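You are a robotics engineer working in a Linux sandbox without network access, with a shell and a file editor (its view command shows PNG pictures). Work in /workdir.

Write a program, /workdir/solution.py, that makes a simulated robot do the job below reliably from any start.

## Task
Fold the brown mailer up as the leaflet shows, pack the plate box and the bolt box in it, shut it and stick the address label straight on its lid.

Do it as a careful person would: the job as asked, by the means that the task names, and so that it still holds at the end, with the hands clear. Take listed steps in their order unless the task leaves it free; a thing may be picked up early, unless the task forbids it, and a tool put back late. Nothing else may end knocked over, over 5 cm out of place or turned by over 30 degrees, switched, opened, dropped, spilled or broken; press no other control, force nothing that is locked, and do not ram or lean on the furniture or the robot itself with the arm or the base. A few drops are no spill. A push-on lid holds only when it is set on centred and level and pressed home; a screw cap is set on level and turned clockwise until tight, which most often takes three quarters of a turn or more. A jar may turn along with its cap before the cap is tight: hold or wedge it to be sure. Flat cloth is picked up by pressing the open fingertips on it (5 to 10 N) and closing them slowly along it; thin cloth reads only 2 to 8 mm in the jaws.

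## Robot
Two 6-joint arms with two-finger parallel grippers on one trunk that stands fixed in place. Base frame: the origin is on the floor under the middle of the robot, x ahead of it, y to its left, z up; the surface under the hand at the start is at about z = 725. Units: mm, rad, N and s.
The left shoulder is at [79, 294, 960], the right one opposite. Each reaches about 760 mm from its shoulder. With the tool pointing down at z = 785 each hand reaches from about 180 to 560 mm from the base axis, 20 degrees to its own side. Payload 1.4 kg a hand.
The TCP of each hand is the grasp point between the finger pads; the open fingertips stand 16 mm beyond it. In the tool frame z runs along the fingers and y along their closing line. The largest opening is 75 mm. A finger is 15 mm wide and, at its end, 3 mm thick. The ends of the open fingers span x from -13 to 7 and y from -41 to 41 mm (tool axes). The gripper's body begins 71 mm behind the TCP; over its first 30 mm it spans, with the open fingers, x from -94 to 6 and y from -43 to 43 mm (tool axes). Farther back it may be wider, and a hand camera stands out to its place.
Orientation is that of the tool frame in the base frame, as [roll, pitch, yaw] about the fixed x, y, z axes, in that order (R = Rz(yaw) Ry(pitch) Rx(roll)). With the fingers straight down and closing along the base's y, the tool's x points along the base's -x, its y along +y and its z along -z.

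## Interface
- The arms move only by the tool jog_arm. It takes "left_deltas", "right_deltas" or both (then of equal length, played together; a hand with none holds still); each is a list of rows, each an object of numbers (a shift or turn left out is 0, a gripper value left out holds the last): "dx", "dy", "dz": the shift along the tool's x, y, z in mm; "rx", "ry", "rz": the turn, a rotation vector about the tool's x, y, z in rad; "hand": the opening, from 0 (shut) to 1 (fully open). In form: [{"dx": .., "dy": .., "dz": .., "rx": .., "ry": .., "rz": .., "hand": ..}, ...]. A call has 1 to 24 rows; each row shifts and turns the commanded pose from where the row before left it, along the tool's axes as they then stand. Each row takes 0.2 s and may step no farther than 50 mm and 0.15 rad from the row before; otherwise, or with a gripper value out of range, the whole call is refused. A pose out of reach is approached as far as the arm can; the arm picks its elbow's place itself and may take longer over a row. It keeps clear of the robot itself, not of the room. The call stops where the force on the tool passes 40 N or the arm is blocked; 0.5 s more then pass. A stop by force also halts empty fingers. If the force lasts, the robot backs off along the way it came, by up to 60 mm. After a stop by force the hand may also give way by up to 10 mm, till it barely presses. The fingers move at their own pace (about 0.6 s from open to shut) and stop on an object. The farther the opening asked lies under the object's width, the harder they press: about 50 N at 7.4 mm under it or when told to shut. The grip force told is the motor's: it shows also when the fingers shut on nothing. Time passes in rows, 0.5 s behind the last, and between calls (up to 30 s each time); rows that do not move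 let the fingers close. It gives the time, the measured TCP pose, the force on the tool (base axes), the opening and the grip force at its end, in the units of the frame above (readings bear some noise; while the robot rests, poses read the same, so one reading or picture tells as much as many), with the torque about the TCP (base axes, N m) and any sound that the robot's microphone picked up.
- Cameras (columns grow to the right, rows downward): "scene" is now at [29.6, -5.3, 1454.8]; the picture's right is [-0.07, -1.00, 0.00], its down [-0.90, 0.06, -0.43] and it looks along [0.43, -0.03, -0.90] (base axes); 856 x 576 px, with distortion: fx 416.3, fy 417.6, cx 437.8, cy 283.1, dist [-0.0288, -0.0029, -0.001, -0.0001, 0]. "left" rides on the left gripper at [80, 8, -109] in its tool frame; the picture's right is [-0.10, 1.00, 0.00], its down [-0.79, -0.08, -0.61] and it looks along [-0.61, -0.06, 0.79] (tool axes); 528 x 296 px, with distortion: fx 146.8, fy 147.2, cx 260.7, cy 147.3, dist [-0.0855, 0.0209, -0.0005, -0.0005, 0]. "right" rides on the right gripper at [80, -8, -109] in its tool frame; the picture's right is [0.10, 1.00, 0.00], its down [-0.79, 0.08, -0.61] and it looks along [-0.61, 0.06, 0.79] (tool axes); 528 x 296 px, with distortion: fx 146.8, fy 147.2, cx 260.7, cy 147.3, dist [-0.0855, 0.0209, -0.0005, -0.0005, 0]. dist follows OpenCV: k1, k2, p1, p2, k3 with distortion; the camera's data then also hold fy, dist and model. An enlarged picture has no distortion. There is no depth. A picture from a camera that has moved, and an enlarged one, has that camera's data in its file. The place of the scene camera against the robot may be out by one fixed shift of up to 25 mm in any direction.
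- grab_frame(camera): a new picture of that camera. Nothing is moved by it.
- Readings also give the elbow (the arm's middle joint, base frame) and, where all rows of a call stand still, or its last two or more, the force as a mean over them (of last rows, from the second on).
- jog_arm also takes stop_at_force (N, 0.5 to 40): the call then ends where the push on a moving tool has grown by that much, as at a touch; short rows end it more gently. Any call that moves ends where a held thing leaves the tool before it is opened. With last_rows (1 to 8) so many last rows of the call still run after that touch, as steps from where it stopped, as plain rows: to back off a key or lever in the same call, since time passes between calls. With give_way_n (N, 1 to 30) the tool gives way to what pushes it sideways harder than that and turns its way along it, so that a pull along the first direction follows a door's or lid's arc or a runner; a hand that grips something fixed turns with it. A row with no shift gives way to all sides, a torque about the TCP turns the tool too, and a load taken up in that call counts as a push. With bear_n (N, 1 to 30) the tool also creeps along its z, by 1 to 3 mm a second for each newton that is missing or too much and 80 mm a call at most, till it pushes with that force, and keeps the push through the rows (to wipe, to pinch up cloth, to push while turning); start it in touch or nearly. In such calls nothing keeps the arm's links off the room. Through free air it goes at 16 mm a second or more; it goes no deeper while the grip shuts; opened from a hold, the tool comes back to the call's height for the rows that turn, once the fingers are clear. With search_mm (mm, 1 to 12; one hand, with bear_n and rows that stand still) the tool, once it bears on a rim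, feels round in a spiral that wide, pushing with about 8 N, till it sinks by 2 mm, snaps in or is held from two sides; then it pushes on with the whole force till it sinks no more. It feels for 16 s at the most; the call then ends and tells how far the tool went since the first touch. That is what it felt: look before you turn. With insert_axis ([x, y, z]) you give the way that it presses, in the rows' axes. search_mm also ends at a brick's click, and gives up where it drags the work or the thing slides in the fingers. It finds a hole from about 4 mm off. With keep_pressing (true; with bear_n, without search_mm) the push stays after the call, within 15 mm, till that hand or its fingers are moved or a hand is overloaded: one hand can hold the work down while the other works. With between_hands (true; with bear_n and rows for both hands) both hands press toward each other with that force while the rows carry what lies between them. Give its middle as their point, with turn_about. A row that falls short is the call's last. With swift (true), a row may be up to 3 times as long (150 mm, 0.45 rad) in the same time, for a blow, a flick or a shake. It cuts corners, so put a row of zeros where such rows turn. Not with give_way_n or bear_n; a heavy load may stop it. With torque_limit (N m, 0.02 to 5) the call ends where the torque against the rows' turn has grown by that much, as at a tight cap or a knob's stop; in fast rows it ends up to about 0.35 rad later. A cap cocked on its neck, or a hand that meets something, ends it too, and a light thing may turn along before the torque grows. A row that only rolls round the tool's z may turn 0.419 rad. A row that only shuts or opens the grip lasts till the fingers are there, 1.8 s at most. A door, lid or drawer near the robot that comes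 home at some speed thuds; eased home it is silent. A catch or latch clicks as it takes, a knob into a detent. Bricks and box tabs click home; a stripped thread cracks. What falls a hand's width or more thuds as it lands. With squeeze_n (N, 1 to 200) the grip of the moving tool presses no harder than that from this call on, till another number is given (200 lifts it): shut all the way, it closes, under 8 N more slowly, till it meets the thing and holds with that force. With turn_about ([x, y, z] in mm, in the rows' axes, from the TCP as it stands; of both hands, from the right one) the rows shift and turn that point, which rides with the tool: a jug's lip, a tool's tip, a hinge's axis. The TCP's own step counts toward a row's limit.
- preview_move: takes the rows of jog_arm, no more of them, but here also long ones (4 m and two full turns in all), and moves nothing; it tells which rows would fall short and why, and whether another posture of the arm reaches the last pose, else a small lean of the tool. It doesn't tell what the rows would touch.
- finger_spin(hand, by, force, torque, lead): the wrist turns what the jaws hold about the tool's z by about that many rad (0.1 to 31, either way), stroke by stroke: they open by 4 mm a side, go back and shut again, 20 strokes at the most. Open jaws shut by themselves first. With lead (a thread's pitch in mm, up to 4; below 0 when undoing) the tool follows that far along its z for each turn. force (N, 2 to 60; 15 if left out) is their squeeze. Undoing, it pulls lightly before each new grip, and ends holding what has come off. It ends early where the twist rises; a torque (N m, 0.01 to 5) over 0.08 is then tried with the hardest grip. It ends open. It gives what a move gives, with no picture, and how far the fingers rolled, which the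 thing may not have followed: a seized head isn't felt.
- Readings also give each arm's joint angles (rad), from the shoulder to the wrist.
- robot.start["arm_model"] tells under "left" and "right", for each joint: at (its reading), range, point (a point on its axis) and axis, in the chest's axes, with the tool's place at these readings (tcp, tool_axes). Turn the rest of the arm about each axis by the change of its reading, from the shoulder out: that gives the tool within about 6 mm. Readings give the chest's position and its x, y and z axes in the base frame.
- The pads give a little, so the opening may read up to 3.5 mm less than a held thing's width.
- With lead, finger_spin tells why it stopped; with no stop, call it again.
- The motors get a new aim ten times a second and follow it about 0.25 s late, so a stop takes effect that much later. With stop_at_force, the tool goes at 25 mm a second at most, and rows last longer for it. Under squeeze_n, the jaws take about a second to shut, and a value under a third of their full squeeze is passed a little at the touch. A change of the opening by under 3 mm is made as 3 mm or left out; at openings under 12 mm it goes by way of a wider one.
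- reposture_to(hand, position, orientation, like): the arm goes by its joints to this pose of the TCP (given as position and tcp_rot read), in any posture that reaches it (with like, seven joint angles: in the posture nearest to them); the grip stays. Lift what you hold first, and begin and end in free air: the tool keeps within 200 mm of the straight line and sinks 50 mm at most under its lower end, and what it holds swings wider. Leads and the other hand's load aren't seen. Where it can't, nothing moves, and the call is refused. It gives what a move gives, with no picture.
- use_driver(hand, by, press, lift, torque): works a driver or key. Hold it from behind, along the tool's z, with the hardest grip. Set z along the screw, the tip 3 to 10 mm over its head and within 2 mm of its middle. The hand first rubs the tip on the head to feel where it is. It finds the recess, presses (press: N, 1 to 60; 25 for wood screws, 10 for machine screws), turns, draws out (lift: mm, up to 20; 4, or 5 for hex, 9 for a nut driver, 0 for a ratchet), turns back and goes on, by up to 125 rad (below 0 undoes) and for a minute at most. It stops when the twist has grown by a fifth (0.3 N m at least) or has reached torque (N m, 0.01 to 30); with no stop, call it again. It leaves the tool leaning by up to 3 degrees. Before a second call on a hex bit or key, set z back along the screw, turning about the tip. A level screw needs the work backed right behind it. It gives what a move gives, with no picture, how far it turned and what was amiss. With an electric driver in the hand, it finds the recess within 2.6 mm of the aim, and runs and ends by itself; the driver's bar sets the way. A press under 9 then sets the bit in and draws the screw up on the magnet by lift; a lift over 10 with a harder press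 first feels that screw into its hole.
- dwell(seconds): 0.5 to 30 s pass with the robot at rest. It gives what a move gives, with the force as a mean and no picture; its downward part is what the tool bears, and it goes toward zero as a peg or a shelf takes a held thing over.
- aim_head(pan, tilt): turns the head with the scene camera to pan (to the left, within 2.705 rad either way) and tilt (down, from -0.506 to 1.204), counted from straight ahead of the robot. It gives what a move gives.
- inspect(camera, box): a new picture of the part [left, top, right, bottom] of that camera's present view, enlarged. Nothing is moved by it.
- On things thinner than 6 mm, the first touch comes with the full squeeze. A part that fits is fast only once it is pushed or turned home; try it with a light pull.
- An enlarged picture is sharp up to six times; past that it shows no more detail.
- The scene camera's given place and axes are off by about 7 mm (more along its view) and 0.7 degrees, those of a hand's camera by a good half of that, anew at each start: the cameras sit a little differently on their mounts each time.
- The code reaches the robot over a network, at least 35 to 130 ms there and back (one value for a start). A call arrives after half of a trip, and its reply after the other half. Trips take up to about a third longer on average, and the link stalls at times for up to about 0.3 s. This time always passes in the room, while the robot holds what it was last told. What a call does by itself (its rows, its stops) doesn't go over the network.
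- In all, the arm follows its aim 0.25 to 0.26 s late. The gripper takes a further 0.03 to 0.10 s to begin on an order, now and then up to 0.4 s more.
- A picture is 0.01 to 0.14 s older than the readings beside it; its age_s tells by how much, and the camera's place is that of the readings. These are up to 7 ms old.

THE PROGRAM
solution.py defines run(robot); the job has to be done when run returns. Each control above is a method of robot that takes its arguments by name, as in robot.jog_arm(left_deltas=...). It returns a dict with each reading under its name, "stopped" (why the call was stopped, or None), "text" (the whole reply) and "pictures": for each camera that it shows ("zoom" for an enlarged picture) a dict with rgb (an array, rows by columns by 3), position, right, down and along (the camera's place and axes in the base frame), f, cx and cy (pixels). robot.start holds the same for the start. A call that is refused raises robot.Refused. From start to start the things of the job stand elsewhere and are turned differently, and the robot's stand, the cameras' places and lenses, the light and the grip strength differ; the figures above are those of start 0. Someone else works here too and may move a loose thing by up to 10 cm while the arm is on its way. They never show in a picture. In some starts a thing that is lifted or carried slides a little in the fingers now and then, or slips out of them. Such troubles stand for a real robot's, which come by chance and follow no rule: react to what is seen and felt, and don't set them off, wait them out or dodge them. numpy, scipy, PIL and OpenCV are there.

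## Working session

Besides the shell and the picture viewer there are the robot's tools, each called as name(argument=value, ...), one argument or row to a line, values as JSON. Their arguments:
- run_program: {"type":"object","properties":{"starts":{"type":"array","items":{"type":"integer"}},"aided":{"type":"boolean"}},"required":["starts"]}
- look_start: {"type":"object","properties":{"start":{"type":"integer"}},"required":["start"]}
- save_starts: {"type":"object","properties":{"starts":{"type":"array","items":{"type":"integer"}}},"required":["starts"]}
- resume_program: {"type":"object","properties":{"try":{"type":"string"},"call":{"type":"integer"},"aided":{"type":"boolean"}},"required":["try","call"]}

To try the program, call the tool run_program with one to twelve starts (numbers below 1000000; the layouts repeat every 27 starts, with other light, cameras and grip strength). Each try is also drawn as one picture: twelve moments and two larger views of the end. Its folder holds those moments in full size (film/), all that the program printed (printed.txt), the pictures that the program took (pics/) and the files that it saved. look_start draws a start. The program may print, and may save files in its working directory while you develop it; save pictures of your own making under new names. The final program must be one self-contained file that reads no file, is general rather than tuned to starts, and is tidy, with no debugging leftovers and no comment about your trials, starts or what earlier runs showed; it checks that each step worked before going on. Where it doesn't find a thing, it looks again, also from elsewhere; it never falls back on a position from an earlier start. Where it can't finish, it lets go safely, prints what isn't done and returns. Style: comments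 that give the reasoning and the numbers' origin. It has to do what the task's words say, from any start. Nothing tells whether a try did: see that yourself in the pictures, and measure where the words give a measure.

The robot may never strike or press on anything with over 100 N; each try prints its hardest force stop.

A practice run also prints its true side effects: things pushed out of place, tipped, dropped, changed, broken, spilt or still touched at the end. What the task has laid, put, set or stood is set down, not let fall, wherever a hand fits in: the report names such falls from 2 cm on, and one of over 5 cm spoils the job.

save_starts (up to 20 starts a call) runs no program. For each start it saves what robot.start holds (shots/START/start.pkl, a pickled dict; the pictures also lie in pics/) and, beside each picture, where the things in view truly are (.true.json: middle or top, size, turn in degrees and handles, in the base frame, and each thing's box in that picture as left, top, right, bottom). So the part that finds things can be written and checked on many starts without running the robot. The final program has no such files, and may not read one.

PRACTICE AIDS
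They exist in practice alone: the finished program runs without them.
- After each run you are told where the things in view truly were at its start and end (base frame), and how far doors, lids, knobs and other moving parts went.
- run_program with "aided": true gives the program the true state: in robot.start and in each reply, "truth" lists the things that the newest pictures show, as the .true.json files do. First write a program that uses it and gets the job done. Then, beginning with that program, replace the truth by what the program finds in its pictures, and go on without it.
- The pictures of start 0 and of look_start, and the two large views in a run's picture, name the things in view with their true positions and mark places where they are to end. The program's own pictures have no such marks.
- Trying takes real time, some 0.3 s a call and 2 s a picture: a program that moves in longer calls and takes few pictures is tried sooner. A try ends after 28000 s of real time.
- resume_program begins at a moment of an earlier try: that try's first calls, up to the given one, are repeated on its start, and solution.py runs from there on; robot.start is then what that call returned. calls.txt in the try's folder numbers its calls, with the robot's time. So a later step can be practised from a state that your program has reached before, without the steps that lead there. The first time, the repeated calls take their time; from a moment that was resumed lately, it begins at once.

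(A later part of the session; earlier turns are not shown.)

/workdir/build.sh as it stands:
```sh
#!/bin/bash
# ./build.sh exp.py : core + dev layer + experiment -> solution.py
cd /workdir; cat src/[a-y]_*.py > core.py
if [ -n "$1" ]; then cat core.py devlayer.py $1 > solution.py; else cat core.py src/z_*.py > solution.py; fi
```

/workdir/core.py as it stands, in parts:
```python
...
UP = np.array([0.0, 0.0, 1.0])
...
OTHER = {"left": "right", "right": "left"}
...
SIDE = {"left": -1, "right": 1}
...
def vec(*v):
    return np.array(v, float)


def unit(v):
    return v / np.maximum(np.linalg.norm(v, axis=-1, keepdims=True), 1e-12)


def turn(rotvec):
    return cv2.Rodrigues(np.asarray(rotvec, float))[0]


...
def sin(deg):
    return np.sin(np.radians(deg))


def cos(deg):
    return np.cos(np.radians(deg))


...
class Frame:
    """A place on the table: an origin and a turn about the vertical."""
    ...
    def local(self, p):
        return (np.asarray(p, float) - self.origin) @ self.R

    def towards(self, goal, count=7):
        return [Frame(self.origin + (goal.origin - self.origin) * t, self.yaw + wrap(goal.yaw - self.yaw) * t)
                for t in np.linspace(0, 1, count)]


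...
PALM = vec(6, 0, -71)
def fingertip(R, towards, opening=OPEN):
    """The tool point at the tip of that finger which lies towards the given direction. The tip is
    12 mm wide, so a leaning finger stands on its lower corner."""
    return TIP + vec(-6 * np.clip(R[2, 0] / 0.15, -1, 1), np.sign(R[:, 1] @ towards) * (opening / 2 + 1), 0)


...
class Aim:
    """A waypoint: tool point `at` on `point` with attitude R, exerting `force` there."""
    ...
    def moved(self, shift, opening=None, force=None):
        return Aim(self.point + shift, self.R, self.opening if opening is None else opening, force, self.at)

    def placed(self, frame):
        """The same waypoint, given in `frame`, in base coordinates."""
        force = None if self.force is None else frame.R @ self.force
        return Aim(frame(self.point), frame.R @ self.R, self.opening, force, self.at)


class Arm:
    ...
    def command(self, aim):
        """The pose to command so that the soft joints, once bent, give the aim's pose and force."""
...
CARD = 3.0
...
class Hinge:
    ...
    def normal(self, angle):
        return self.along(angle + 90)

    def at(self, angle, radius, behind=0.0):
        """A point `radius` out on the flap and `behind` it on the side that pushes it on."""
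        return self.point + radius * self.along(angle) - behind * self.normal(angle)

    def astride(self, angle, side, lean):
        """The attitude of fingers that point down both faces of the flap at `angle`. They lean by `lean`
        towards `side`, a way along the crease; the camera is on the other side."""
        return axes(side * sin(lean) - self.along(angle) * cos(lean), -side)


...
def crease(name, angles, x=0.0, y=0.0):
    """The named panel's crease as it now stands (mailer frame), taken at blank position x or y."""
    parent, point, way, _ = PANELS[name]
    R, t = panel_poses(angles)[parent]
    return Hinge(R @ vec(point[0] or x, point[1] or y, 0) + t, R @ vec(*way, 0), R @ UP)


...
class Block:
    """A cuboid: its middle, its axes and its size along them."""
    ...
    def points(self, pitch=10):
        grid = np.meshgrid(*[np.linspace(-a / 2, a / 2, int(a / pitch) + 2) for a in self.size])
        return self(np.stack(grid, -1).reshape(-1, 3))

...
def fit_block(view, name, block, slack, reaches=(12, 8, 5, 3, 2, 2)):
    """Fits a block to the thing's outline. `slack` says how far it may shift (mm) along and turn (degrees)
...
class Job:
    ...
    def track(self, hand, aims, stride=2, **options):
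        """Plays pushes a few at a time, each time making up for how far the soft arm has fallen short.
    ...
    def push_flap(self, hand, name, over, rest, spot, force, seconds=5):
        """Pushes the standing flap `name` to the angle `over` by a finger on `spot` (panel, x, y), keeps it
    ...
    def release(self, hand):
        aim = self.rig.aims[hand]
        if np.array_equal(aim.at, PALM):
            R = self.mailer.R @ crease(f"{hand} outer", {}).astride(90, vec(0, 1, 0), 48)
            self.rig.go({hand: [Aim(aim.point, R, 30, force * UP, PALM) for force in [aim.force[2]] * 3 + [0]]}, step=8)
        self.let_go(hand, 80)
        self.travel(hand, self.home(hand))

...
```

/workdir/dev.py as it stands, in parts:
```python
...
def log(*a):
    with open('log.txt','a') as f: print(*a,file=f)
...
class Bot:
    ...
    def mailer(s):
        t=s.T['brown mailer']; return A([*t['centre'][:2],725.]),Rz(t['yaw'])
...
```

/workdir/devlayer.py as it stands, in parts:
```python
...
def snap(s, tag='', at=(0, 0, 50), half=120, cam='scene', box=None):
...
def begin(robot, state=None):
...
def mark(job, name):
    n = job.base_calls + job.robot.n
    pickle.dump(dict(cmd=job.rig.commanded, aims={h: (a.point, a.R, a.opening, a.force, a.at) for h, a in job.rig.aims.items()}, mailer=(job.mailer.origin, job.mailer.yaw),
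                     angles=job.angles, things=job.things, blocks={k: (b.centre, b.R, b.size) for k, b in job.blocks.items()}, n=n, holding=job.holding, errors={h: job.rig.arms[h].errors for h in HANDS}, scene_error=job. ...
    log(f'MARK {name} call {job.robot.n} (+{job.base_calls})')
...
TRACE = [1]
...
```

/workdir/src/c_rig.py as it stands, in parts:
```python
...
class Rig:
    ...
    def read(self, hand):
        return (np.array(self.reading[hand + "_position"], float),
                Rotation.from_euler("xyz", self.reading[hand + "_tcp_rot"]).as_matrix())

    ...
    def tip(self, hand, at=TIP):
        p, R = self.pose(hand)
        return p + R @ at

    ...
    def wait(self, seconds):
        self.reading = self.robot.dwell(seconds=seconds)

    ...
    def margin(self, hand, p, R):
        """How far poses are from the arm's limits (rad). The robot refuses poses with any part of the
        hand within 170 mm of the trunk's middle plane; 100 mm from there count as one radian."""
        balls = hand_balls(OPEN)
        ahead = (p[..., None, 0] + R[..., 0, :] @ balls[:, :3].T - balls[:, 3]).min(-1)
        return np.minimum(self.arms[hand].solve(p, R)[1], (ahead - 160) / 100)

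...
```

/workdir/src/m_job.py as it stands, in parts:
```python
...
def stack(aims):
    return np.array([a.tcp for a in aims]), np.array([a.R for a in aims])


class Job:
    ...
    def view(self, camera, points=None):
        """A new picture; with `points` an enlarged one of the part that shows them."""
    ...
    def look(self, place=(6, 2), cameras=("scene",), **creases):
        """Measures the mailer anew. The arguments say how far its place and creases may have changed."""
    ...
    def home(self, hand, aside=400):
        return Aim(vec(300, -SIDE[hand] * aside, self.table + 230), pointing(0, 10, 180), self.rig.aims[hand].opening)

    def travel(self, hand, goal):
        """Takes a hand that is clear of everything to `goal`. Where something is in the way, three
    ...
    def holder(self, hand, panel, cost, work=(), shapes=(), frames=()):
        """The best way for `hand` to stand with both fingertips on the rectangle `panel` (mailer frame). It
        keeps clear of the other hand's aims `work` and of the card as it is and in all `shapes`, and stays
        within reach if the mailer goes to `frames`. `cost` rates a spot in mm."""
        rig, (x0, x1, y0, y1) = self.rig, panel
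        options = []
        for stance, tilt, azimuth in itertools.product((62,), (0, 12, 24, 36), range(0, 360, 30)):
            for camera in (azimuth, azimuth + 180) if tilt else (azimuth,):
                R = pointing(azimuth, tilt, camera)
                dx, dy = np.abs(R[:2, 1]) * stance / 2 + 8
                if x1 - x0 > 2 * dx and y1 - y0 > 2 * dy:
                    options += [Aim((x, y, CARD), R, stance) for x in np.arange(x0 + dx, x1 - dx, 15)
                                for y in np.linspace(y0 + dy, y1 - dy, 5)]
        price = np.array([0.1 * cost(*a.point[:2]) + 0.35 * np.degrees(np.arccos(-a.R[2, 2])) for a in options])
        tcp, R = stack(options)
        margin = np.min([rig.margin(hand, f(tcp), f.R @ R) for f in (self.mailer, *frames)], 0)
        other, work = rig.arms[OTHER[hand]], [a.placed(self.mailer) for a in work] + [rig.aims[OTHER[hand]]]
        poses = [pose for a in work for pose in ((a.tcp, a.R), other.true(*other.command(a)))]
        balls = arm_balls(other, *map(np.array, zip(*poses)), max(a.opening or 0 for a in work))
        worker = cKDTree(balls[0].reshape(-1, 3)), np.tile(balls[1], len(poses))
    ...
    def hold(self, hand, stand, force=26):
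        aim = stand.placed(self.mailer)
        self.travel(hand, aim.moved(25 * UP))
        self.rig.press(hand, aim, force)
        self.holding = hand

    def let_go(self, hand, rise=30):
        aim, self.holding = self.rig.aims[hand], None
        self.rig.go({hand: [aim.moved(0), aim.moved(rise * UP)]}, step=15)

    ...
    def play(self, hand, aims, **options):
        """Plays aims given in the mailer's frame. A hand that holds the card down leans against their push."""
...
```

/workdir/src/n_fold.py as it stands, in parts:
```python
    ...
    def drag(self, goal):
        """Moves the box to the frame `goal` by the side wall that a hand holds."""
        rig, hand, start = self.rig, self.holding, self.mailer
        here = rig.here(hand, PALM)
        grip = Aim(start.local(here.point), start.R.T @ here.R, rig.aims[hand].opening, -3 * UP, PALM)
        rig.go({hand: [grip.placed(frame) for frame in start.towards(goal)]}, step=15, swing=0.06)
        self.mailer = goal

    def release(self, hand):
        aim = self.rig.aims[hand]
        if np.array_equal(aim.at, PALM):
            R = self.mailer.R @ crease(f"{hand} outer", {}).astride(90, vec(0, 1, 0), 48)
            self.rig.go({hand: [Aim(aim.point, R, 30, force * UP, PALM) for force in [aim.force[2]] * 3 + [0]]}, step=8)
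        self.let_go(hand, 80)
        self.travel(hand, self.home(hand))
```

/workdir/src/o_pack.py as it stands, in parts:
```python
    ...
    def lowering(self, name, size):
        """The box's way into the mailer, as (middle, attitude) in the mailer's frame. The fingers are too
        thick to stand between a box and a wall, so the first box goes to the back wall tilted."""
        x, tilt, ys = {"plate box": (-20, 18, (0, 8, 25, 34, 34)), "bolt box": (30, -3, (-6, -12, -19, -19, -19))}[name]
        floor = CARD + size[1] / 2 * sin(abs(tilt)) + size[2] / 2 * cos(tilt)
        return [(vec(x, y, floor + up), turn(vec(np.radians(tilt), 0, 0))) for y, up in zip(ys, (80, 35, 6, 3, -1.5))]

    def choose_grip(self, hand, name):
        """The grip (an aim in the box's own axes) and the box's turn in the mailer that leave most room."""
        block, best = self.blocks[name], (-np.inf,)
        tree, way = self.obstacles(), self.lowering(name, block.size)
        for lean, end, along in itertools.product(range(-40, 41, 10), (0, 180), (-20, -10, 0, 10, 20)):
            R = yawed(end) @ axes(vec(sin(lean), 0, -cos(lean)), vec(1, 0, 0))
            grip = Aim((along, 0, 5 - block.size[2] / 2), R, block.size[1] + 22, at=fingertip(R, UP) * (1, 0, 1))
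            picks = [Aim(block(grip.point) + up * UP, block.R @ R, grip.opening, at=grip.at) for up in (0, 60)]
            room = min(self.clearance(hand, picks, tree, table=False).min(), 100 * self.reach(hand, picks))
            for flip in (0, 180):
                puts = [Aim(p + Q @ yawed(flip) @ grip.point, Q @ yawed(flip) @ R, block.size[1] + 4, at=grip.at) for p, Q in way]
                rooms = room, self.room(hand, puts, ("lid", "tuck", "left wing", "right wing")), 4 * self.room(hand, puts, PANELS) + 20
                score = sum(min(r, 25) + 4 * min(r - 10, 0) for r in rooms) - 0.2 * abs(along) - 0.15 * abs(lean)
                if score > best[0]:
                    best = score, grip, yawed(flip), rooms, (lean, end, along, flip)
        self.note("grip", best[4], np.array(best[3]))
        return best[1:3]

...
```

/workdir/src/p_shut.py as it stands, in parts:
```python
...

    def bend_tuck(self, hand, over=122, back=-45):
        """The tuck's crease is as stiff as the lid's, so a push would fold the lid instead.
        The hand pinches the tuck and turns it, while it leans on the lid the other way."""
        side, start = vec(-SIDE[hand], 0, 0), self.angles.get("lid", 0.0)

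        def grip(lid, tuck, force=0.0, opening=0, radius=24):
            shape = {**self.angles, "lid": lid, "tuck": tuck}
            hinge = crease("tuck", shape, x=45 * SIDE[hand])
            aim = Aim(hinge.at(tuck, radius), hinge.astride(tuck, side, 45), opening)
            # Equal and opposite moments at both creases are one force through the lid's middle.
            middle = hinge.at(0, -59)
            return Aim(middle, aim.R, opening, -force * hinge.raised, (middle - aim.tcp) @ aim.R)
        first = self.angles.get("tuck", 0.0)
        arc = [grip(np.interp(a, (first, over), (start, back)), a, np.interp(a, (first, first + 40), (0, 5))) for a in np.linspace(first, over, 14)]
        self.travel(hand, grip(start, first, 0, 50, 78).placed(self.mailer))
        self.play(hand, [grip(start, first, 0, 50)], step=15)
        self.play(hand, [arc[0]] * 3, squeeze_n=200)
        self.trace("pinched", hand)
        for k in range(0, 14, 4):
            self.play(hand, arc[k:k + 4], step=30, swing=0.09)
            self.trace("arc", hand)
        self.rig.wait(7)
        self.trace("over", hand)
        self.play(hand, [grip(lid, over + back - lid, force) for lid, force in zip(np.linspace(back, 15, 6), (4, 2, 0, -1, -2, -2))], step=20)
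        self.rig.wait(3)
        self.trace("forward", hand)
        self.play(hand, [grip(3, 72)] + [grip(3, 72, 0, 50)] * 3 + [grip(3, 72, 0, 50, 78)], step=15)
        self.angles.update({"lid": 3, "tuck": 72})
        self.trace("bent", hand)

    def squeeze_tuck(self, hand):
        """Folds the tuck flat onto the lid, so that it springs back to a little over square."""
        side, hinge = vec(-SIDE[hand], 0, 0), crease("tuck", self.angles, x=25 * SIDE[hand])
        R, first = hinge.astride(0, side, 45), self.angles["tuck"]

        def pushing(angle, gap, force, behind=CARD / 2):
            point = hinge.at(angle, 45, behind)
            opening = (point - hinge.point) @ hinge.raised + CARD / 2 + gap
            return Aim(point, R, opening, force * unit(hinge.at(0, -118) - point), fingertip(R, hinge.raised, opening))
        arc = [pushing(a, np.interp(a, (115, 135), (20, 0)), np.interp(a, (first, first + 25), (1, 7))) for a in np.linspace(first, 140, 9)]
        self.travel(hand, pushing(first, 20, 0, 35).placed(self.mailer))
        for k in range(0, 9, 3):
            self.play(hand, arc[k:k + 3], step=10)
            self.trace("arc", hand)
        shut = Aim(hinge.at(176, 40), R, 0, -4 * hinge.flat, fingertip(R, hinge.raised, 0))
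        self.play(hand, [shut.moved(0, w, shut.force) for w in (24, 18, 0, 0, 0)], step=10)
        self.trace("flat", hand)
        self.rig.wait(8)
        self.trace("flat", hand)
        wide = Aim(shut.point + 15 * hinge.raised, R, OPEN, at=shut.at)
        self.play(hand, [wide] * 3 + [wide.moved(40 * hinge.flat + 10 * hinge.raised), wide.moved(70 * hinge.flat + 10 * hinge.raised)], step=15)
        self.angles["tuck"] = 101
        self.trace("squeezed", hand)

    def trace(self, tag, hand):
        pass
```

View /workdir/runs/086_start10/strip1.jpg

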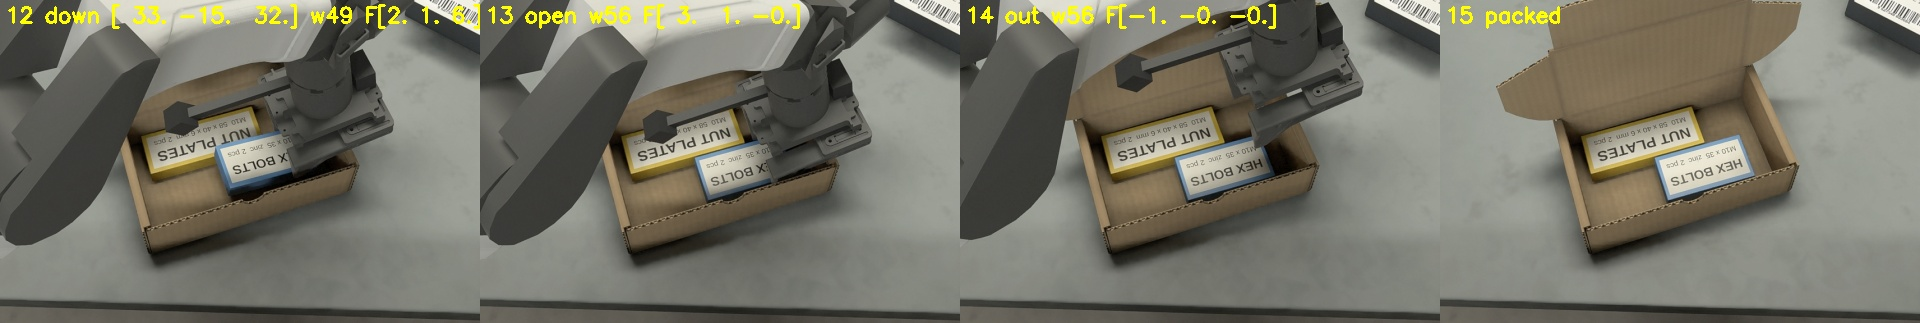

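```bash
cd /workdir && python3 - <<'EOF'
s=open('src/o_pack.py').read()
a=s.index('        x, tilt, ys = {'); b=s.index('    def choose_grip')
s=s[:a]+'''        x, tilt, ys = {"plate box": (-22, 22, (0, 8, 16, 31, 31)), "bolt box": (15, 0, (-14, -22, -23, -18, -18))}[name]
        floor = CARD + size[1] / 2 * sin(tilt) + size[2] / 2 * cos(tilt)
        return [(vec(x, y, floor + up), turn(vec(np.radians(tilt), 0, 0))) for y, up in zip(ys, (80, 40, 20, 3, -1.5))]

'''+s[b:]
open('src/o_pack.py','w').write(s)
s=open('src/m_job.py').read()
s=s.replace("rig, (x0, x1, y0, y1) = self.rig, panel","rig, (x0, x1, y0, y1, z) = self.rig, (*panel, CARD)[:5]").replace("Aim((x, y, CARD), R, stance)","Aim((x, y, z), R, stance)")
open('src/m_job.py','w').write(s)
s=open('src/p_shut.py').read()
s=s.replace('''        self.travel(hand, grip(start, first, 0, 50, 78).placed(self.mailer))
''','''        forward = [grip(lid, over + back - lid, force) for lid, force in zip(np.linspace(back, 6, 6), (4, 2, 0, -1, -2, -2))]
        self.travel(hand, grip(start, first, 0, 50, 78).placed(self.mailer))
        self.hold_contents(OTHER[hand], arc[::2] + forward, [{**self.angles, "lid": 8, "tuck": 70}])
''').replace('''[grip(lid, over + back - lid, force) for lid, force in zip(np.linspace(back, 15, 6), (4, 2, 0, -1, -2, -2))], step=20)''','forward, step=20)')
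s=s.replace("grip(3, 72","grip(-2, 70").replace('{"lid": 3, "tuck": 72}','{"lid": -2, "tuck": 68}')
s=s.replace('''        for k in range(0, 14, 4):
            self.play(hand, arc[k:k + 4], step=30, swing=0.09)
            self.trace("arc", hand)
''','''        self.play(hand, arc, step=30, swing=0.09)
''').replace('        self.trace("pinched", hand)\n','')
s=s.replace('''    def bend_tuck(self''','''    def hold_contents(self, hand, work=(), shapes=()):
        x, y, z = self.mailer.local(self.blocks["bolt box"].centre)
        a, b, c = self.blocks["bolt box"].size / 2
        self.hold(hand, self.holder(hand, (x - a, x + a, y - b, y + b, z + c), lambda x, y: -x * SIDE[hand], work, shapes), 16)

    def fold_wing(self, hand):
        name = f"{hand} wing"
        self.push_flap(hand, name, 150, 88, (name, SIDE[hand] * 140, 195), 2.5)

    def bend_tuck(self''')
a=s.index('    def squeeze_tuck'); b=s.index('    def trace')
s=s[:a]+'''    def shut_lid(self, hand):
        """One fingertip bends the tuck under, the other lies behind the lid; so held, the lid is carried
        down till the tuck is behind the front wall. Then the hand rolls onto the second finger and presses."""
        side, start, first = vec(-SIDE[hand], 0, 0), self.angles["lid"], self.angles["tuck"]
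        fold = lambda lid: crease("tuck", {**self.angles, "lid": lid}, x=20 * SIDE[hand])

        def bending(tuck, gap, force, behind=CARD / 2):
            hinge = fold(start)
            point, R = hinge.at(tuck, 36, behind), hinge.astride(0, side, 45)
            opening = (point - hinge.point) @ hinge.raised + CARD / 2 + gap
            return Aim(point, R, opening, force * unit(hinge.at(0, -118) - point), fingertip(R, hinge.raised, opening))

        def carrying(lid, roll=0.0, opening=25, behind=CARD / 2):
            hinge = fold(lid)
            R = hinge.astride(-roll, side, 45)
            # A force straight down shuts the lid without shoving the box along the table.
            force = 2.8 * hinge.raised - min(2.8 * cos(lid) / sin(max(lid, 1)), 9) * hinge.flat
            return Aim(hinge.at(0, -26, behind), R, opening, force, fingertip(R, -hinge.normal(-roll), opening))
        arc = [bending(a, np.interp(a, (110, 135), (22, 0)), np.interp(a, (first, first + 25), (1, 7))) for a in np.linspace(first, 135, 9)]
        self.travel(hand, bending(first, 22, 0, 30).placed(self.mailer))
        self.play(hand, arc, step=10)
        self.trace("bent", hand)
        if self.holding:
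            self.release(self.holding)
        self.play(hand, [carrying(start)] * 2)
        self.trace("held", hand)
        self.track(hand, [carrying(lid) for lid in np.linspace(start + 5, 72, 12)], step=12)
        self.play(hand, [carrying(72, roll, np.interp(roll, (0, 45), (25, 50))) for roll in (12, 25, 40, 55, 72)], swing=0.08)
        self.trace("rolled", hand)
        self.track(hand, [carrying(lid, lid, 50) for lid in (76, 81, 86, 90)], step=8)
        last = carrying(90, 90, 50)
        for force in (8, 14):
            self.play(hand, [last.moved(0, force=-force * UP)] * 2)
            self.trace(f"pressed {self.mailer.local(self.rig.tip(hand, last.at))}", hand)
        self.rig.wait(5)
        self.angles.update({"lid": 90, "tuck": 90})
        self.let_go(hand, 50)
        self.trace("shut", hand)

'''+s[b:]
open('src/p_shut.py','w').write(s)
EOF
cat > exp.py <<'EOF'
@guarded
def run(robot):
    job = begin(robot, '/workdir/runs/086_start10/packed.pkl'); rig = job.rig; TRACE[0] = 1; DEC[0] = 0; ONLY[0] = 'lid|tuck|back wall|front wall'
    job.look(place=(6, 3))
    for n in ('plate box', 'bolt box'):
        b, share, whole = fit_block(job.view('scene', job.blocks[n].points()), n, job.blocks[n], (8, 8, 0, 0, 0, 4), (15, 12, 8, 5, 3, 2, 2))
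        if n == 'bolt box' and job.dry: b = Block(job.mailer(15, -18, 12.5), job.mailer.R, b.size)
        log(n, job.mailer.local(b.centre), share, whole); job.blocks[n] = b; del job.things[n]
    job.bend_tuck('left')
    job.look(lid=10, tuck=10)
    mark(job, 'bent')
    job.fold_wing('left')
    job.release('right'); job.hold_contents('left')
    job.look(lid=4, left_wing=10)
    job.fold_wing('right')
    job.look(lid=4, right_wing=10)
    mark(job, 'winged')
    job.release('left')
    job.shut_lid('right')
    home(job); job.look(lid=10); job.snap('end')
    mark(job, 'lidded')
EOF
./build.sh exp.py && python3 dry.py 10 'WARN|holder|attempt [0-9][0-9][0-9]|NEAR|pusher|grip '
```

```text
dry ok 51 calls 184 s; cpu 6.8
   holder right free -7 apart -4 w 62 at [ 17. -19.  22.] z [-3.  5. -8.] x [ 4. -7. -6.]
WARN bend_tuck:1548 left margin 0.04 cmd 0.05 gap 59
WARN bend_tuck:1551 left margin 0.04 cmd 0.04 gap 51
WARN bend_tuck:1554 left margin -0.12 cmd -0.15 gap 50
   pusher cost 21 16/52/-54 16/52/-54 16/52/-54 16/52/-54 16/52/-54 16/52/-54 16/52/-54 16/52/-54 16/52/-54 16/52/-54 16/52/-54 33/52/-51 28/65/-58
WARN travel:1065 left margin 0.01 cmd -0.03 gap 74
   holder left free 8 apart 245 w 62 at [ 22. -18.  22.] z [ 0.  4. -9.] x [-0. -9. -4.]
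   travel left attempt 383 lack 4 need 10
WARN travel:1065 left margin 0.07 cmd 0.05 gap 161
   pusher cost 7737 152/65/-131 166/65/-118 164/52/-126 164/52/-126 164/52/-126 164/52/-143 164/52/-166 160/39/-175 160/39/-175 160/39/-175 160/39/-153 180/52/-126 180/65
WARN travel:1065 right margin -0.26 cmd -0.34 gap 319
WARN shut_lid:1578 right margin 0.08 cmd 0.03 gap 320
WARN track:1186 right margin -0.25 cmd -0.13 gap 376
NEAR hold right front -1 1115
NEAR bend_tuck left tuck -11 1548
NEAR bend_tuck left lid -9 1548
NEAR bend_tuck left left wing -8 1548
NEAR track left left wing -9 1186
NEAR push_flap left left wing -9 1305
NEAR let_go right front -1 1120
NEAR let_go right tuck -3 1120
NEAR track right right wing -8 1186
NEAR push_flap right right wing -8 1305
NEAR let_go left tuck -7 1120
NEAR shut_lid right tuck -4 1582
NEAR track right tuck -7 1186
```

```bash
cd /workdir && python3 - <<'EOF'
s=open('src/p_shut.py').read()
a=s.index('    def hold_contents'); b=s.index('    def fold_wing')
s=s[:a]+'''    def hold_front(self, hand):
        """Pinches the front wall and presses it down. The hand leans far outwards, clear of lid and wings."""
        hinge = crease("front", {}, x=45 * SIDE[hand])
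        grip = Aim(hinge.at(90, 36), hinge.astride(90, vec(-SIDE[hand], 0, 0), 42), 24)
        self.travel(hand, grip.moved(55 * UP).placed(self.mailer))
        self.play(hand, [grip], step=12)
        self.play(hand, [grip.moved(0, 0)] * 4, squeeze_n=30)
        self.rig.go({hand: self.rig.here(hand).moved(0, 0, -14 * UP)}, step=8, squeeze_n=200)
        self.holding = hand

'''+s[b:]
s=s.replace('''        self.hold_contents(OTHER[hand], arc[::2] + forward, [{**self.angles, "lid": 8, "tuck": 70}])
''','')
open('src/p_shut.py','w').write(s)
s=open('src/n_fold.py').read()
s=s.replace('''        here = rig.here(hand, PALM)
        grip = Aim(start.local(here.point), start.R.T @ here.R, rig.aims[hand].opening, -3 * UP, PALM)
        rig.go({hand: [grip.placed(frame) for frame in start.towards(goal)]}, step=15, swing=0.06)
        self.mailer = goal
''','''        held = rig.aims[hand]
        here = rig.here(hand, held.at)
        grip = Aim(start.local(here.point), start.R.T @ here.R, held.opening, -3 * UP, held.at)
        rig.go({hand: [grip.placed(frame) for frame in start.towards(goal)]}, step=15, swing=0.06)
        rig.go({hand: rig.aims[hand].moved(0, force=held.force)}, step=8)
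        self.mailer = goal
''').replace('''        self.let_go(hand, 80)
''','''        elif aim.opening == 0:
            self.rig.go({hand: [aim.moved(0)] + [aim.moved(0, 24)] * 2}, step=8)
        self.let_go(hand, 80)
''')
open('src/n_fold.py','w').write(s)
EOF
cat > exp.py <<'EOF'
@guarded
def run(robot):
    job = begin(robot, '/workdir/runs/086_start10/packed.pkl'); rig = job.rig; TRACE[0] = 0
    del job.things['plate box'], job.things['bolt box']; A0 = dict(job.angles); M = {}
    def go(paths, **kw):
        f = sys._getframe(1); names = []
        while f: names.append(f.f_code.co_name); f = f.f_back
        k = names[names.index('run') - 1]
        for h, path in paths.items():
            path = path if isinstance(path, list) else [path]
            cm = [rig.arms[h].command(a) for a in path]
            if h != job.holding: M[k + h[0]] = min(M.get(k + h[0], 9), rig.margin(h, *stack(path)).min(), rig.margin(h, *map(np.array, zip(*cm))).min())
            rig.aims[h] = path[-1]
    rig.go = go; job.travel = lambda h, a: go({h: a}); job.note = lambda *t: M.__setitem__('cost', max(M.get('cost', 0), float(t[0].split()[2]))) if 'pusher' in t[0] else None
    for cx, cy, yaw in [(370, 0, -90), (400, 0, -90), (370, 0, -100), (370, 0, -80), (370, 50, -90), (370, -50, -90)]:
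        job.mailer = Frame((cx, cy, 725), yaw); job.angles = dict(A0); M.clear(); job.holding = None
        job.hold_front('right'); job.bend_tuck('left'); job.fold_wing('left'); job.release('right'); job.angles['right wing'] = 88; job.shut_lid('left')
        log('RES', cx, cy, yaw, *[f'{k}={v:.2f}' for k, v in M.items() if 'release' not in k])
EOF
./build.sh exp.py && python3 dry.py 10 'RES'
```

```text
dry ok 0 calls 120 s; cpu 4.5
RES 370 0 -90 hold_frontr=0.62 bend_tuckl=0.06 cost=1.00 fold_wingl=0.31 shut_lidl=-0.42
RES 400 0 -90 hold_frontr=0.82 bend_tuckl=0.12 cost=1.00 fold_wingl=0.31 shut_lidl=-0.33
RES 370 0 -100 hold_frontr=0.44 bend_tuckl=0.10 cost=0.00 fold_wingl=0.32 shut_lidl=-0.48
RES 370 0 -80 hold_frontr=0.82 bend_tuckl=-0.07 cost=7.00 fold_wingl=0.35 shut_lidl=-0.37
RES 370 50 -90 hold_frontr=0.62 bend_tuckl=0.01 cost=1.00 fold_wingl=0.30 shut_lidl=-0.68
RES 370 -50 -90 hold_frontr=0.62 bend_tuckl=0.14 cost=7.00 fold_wingl=0.30 shut_lidl=-0.21
```

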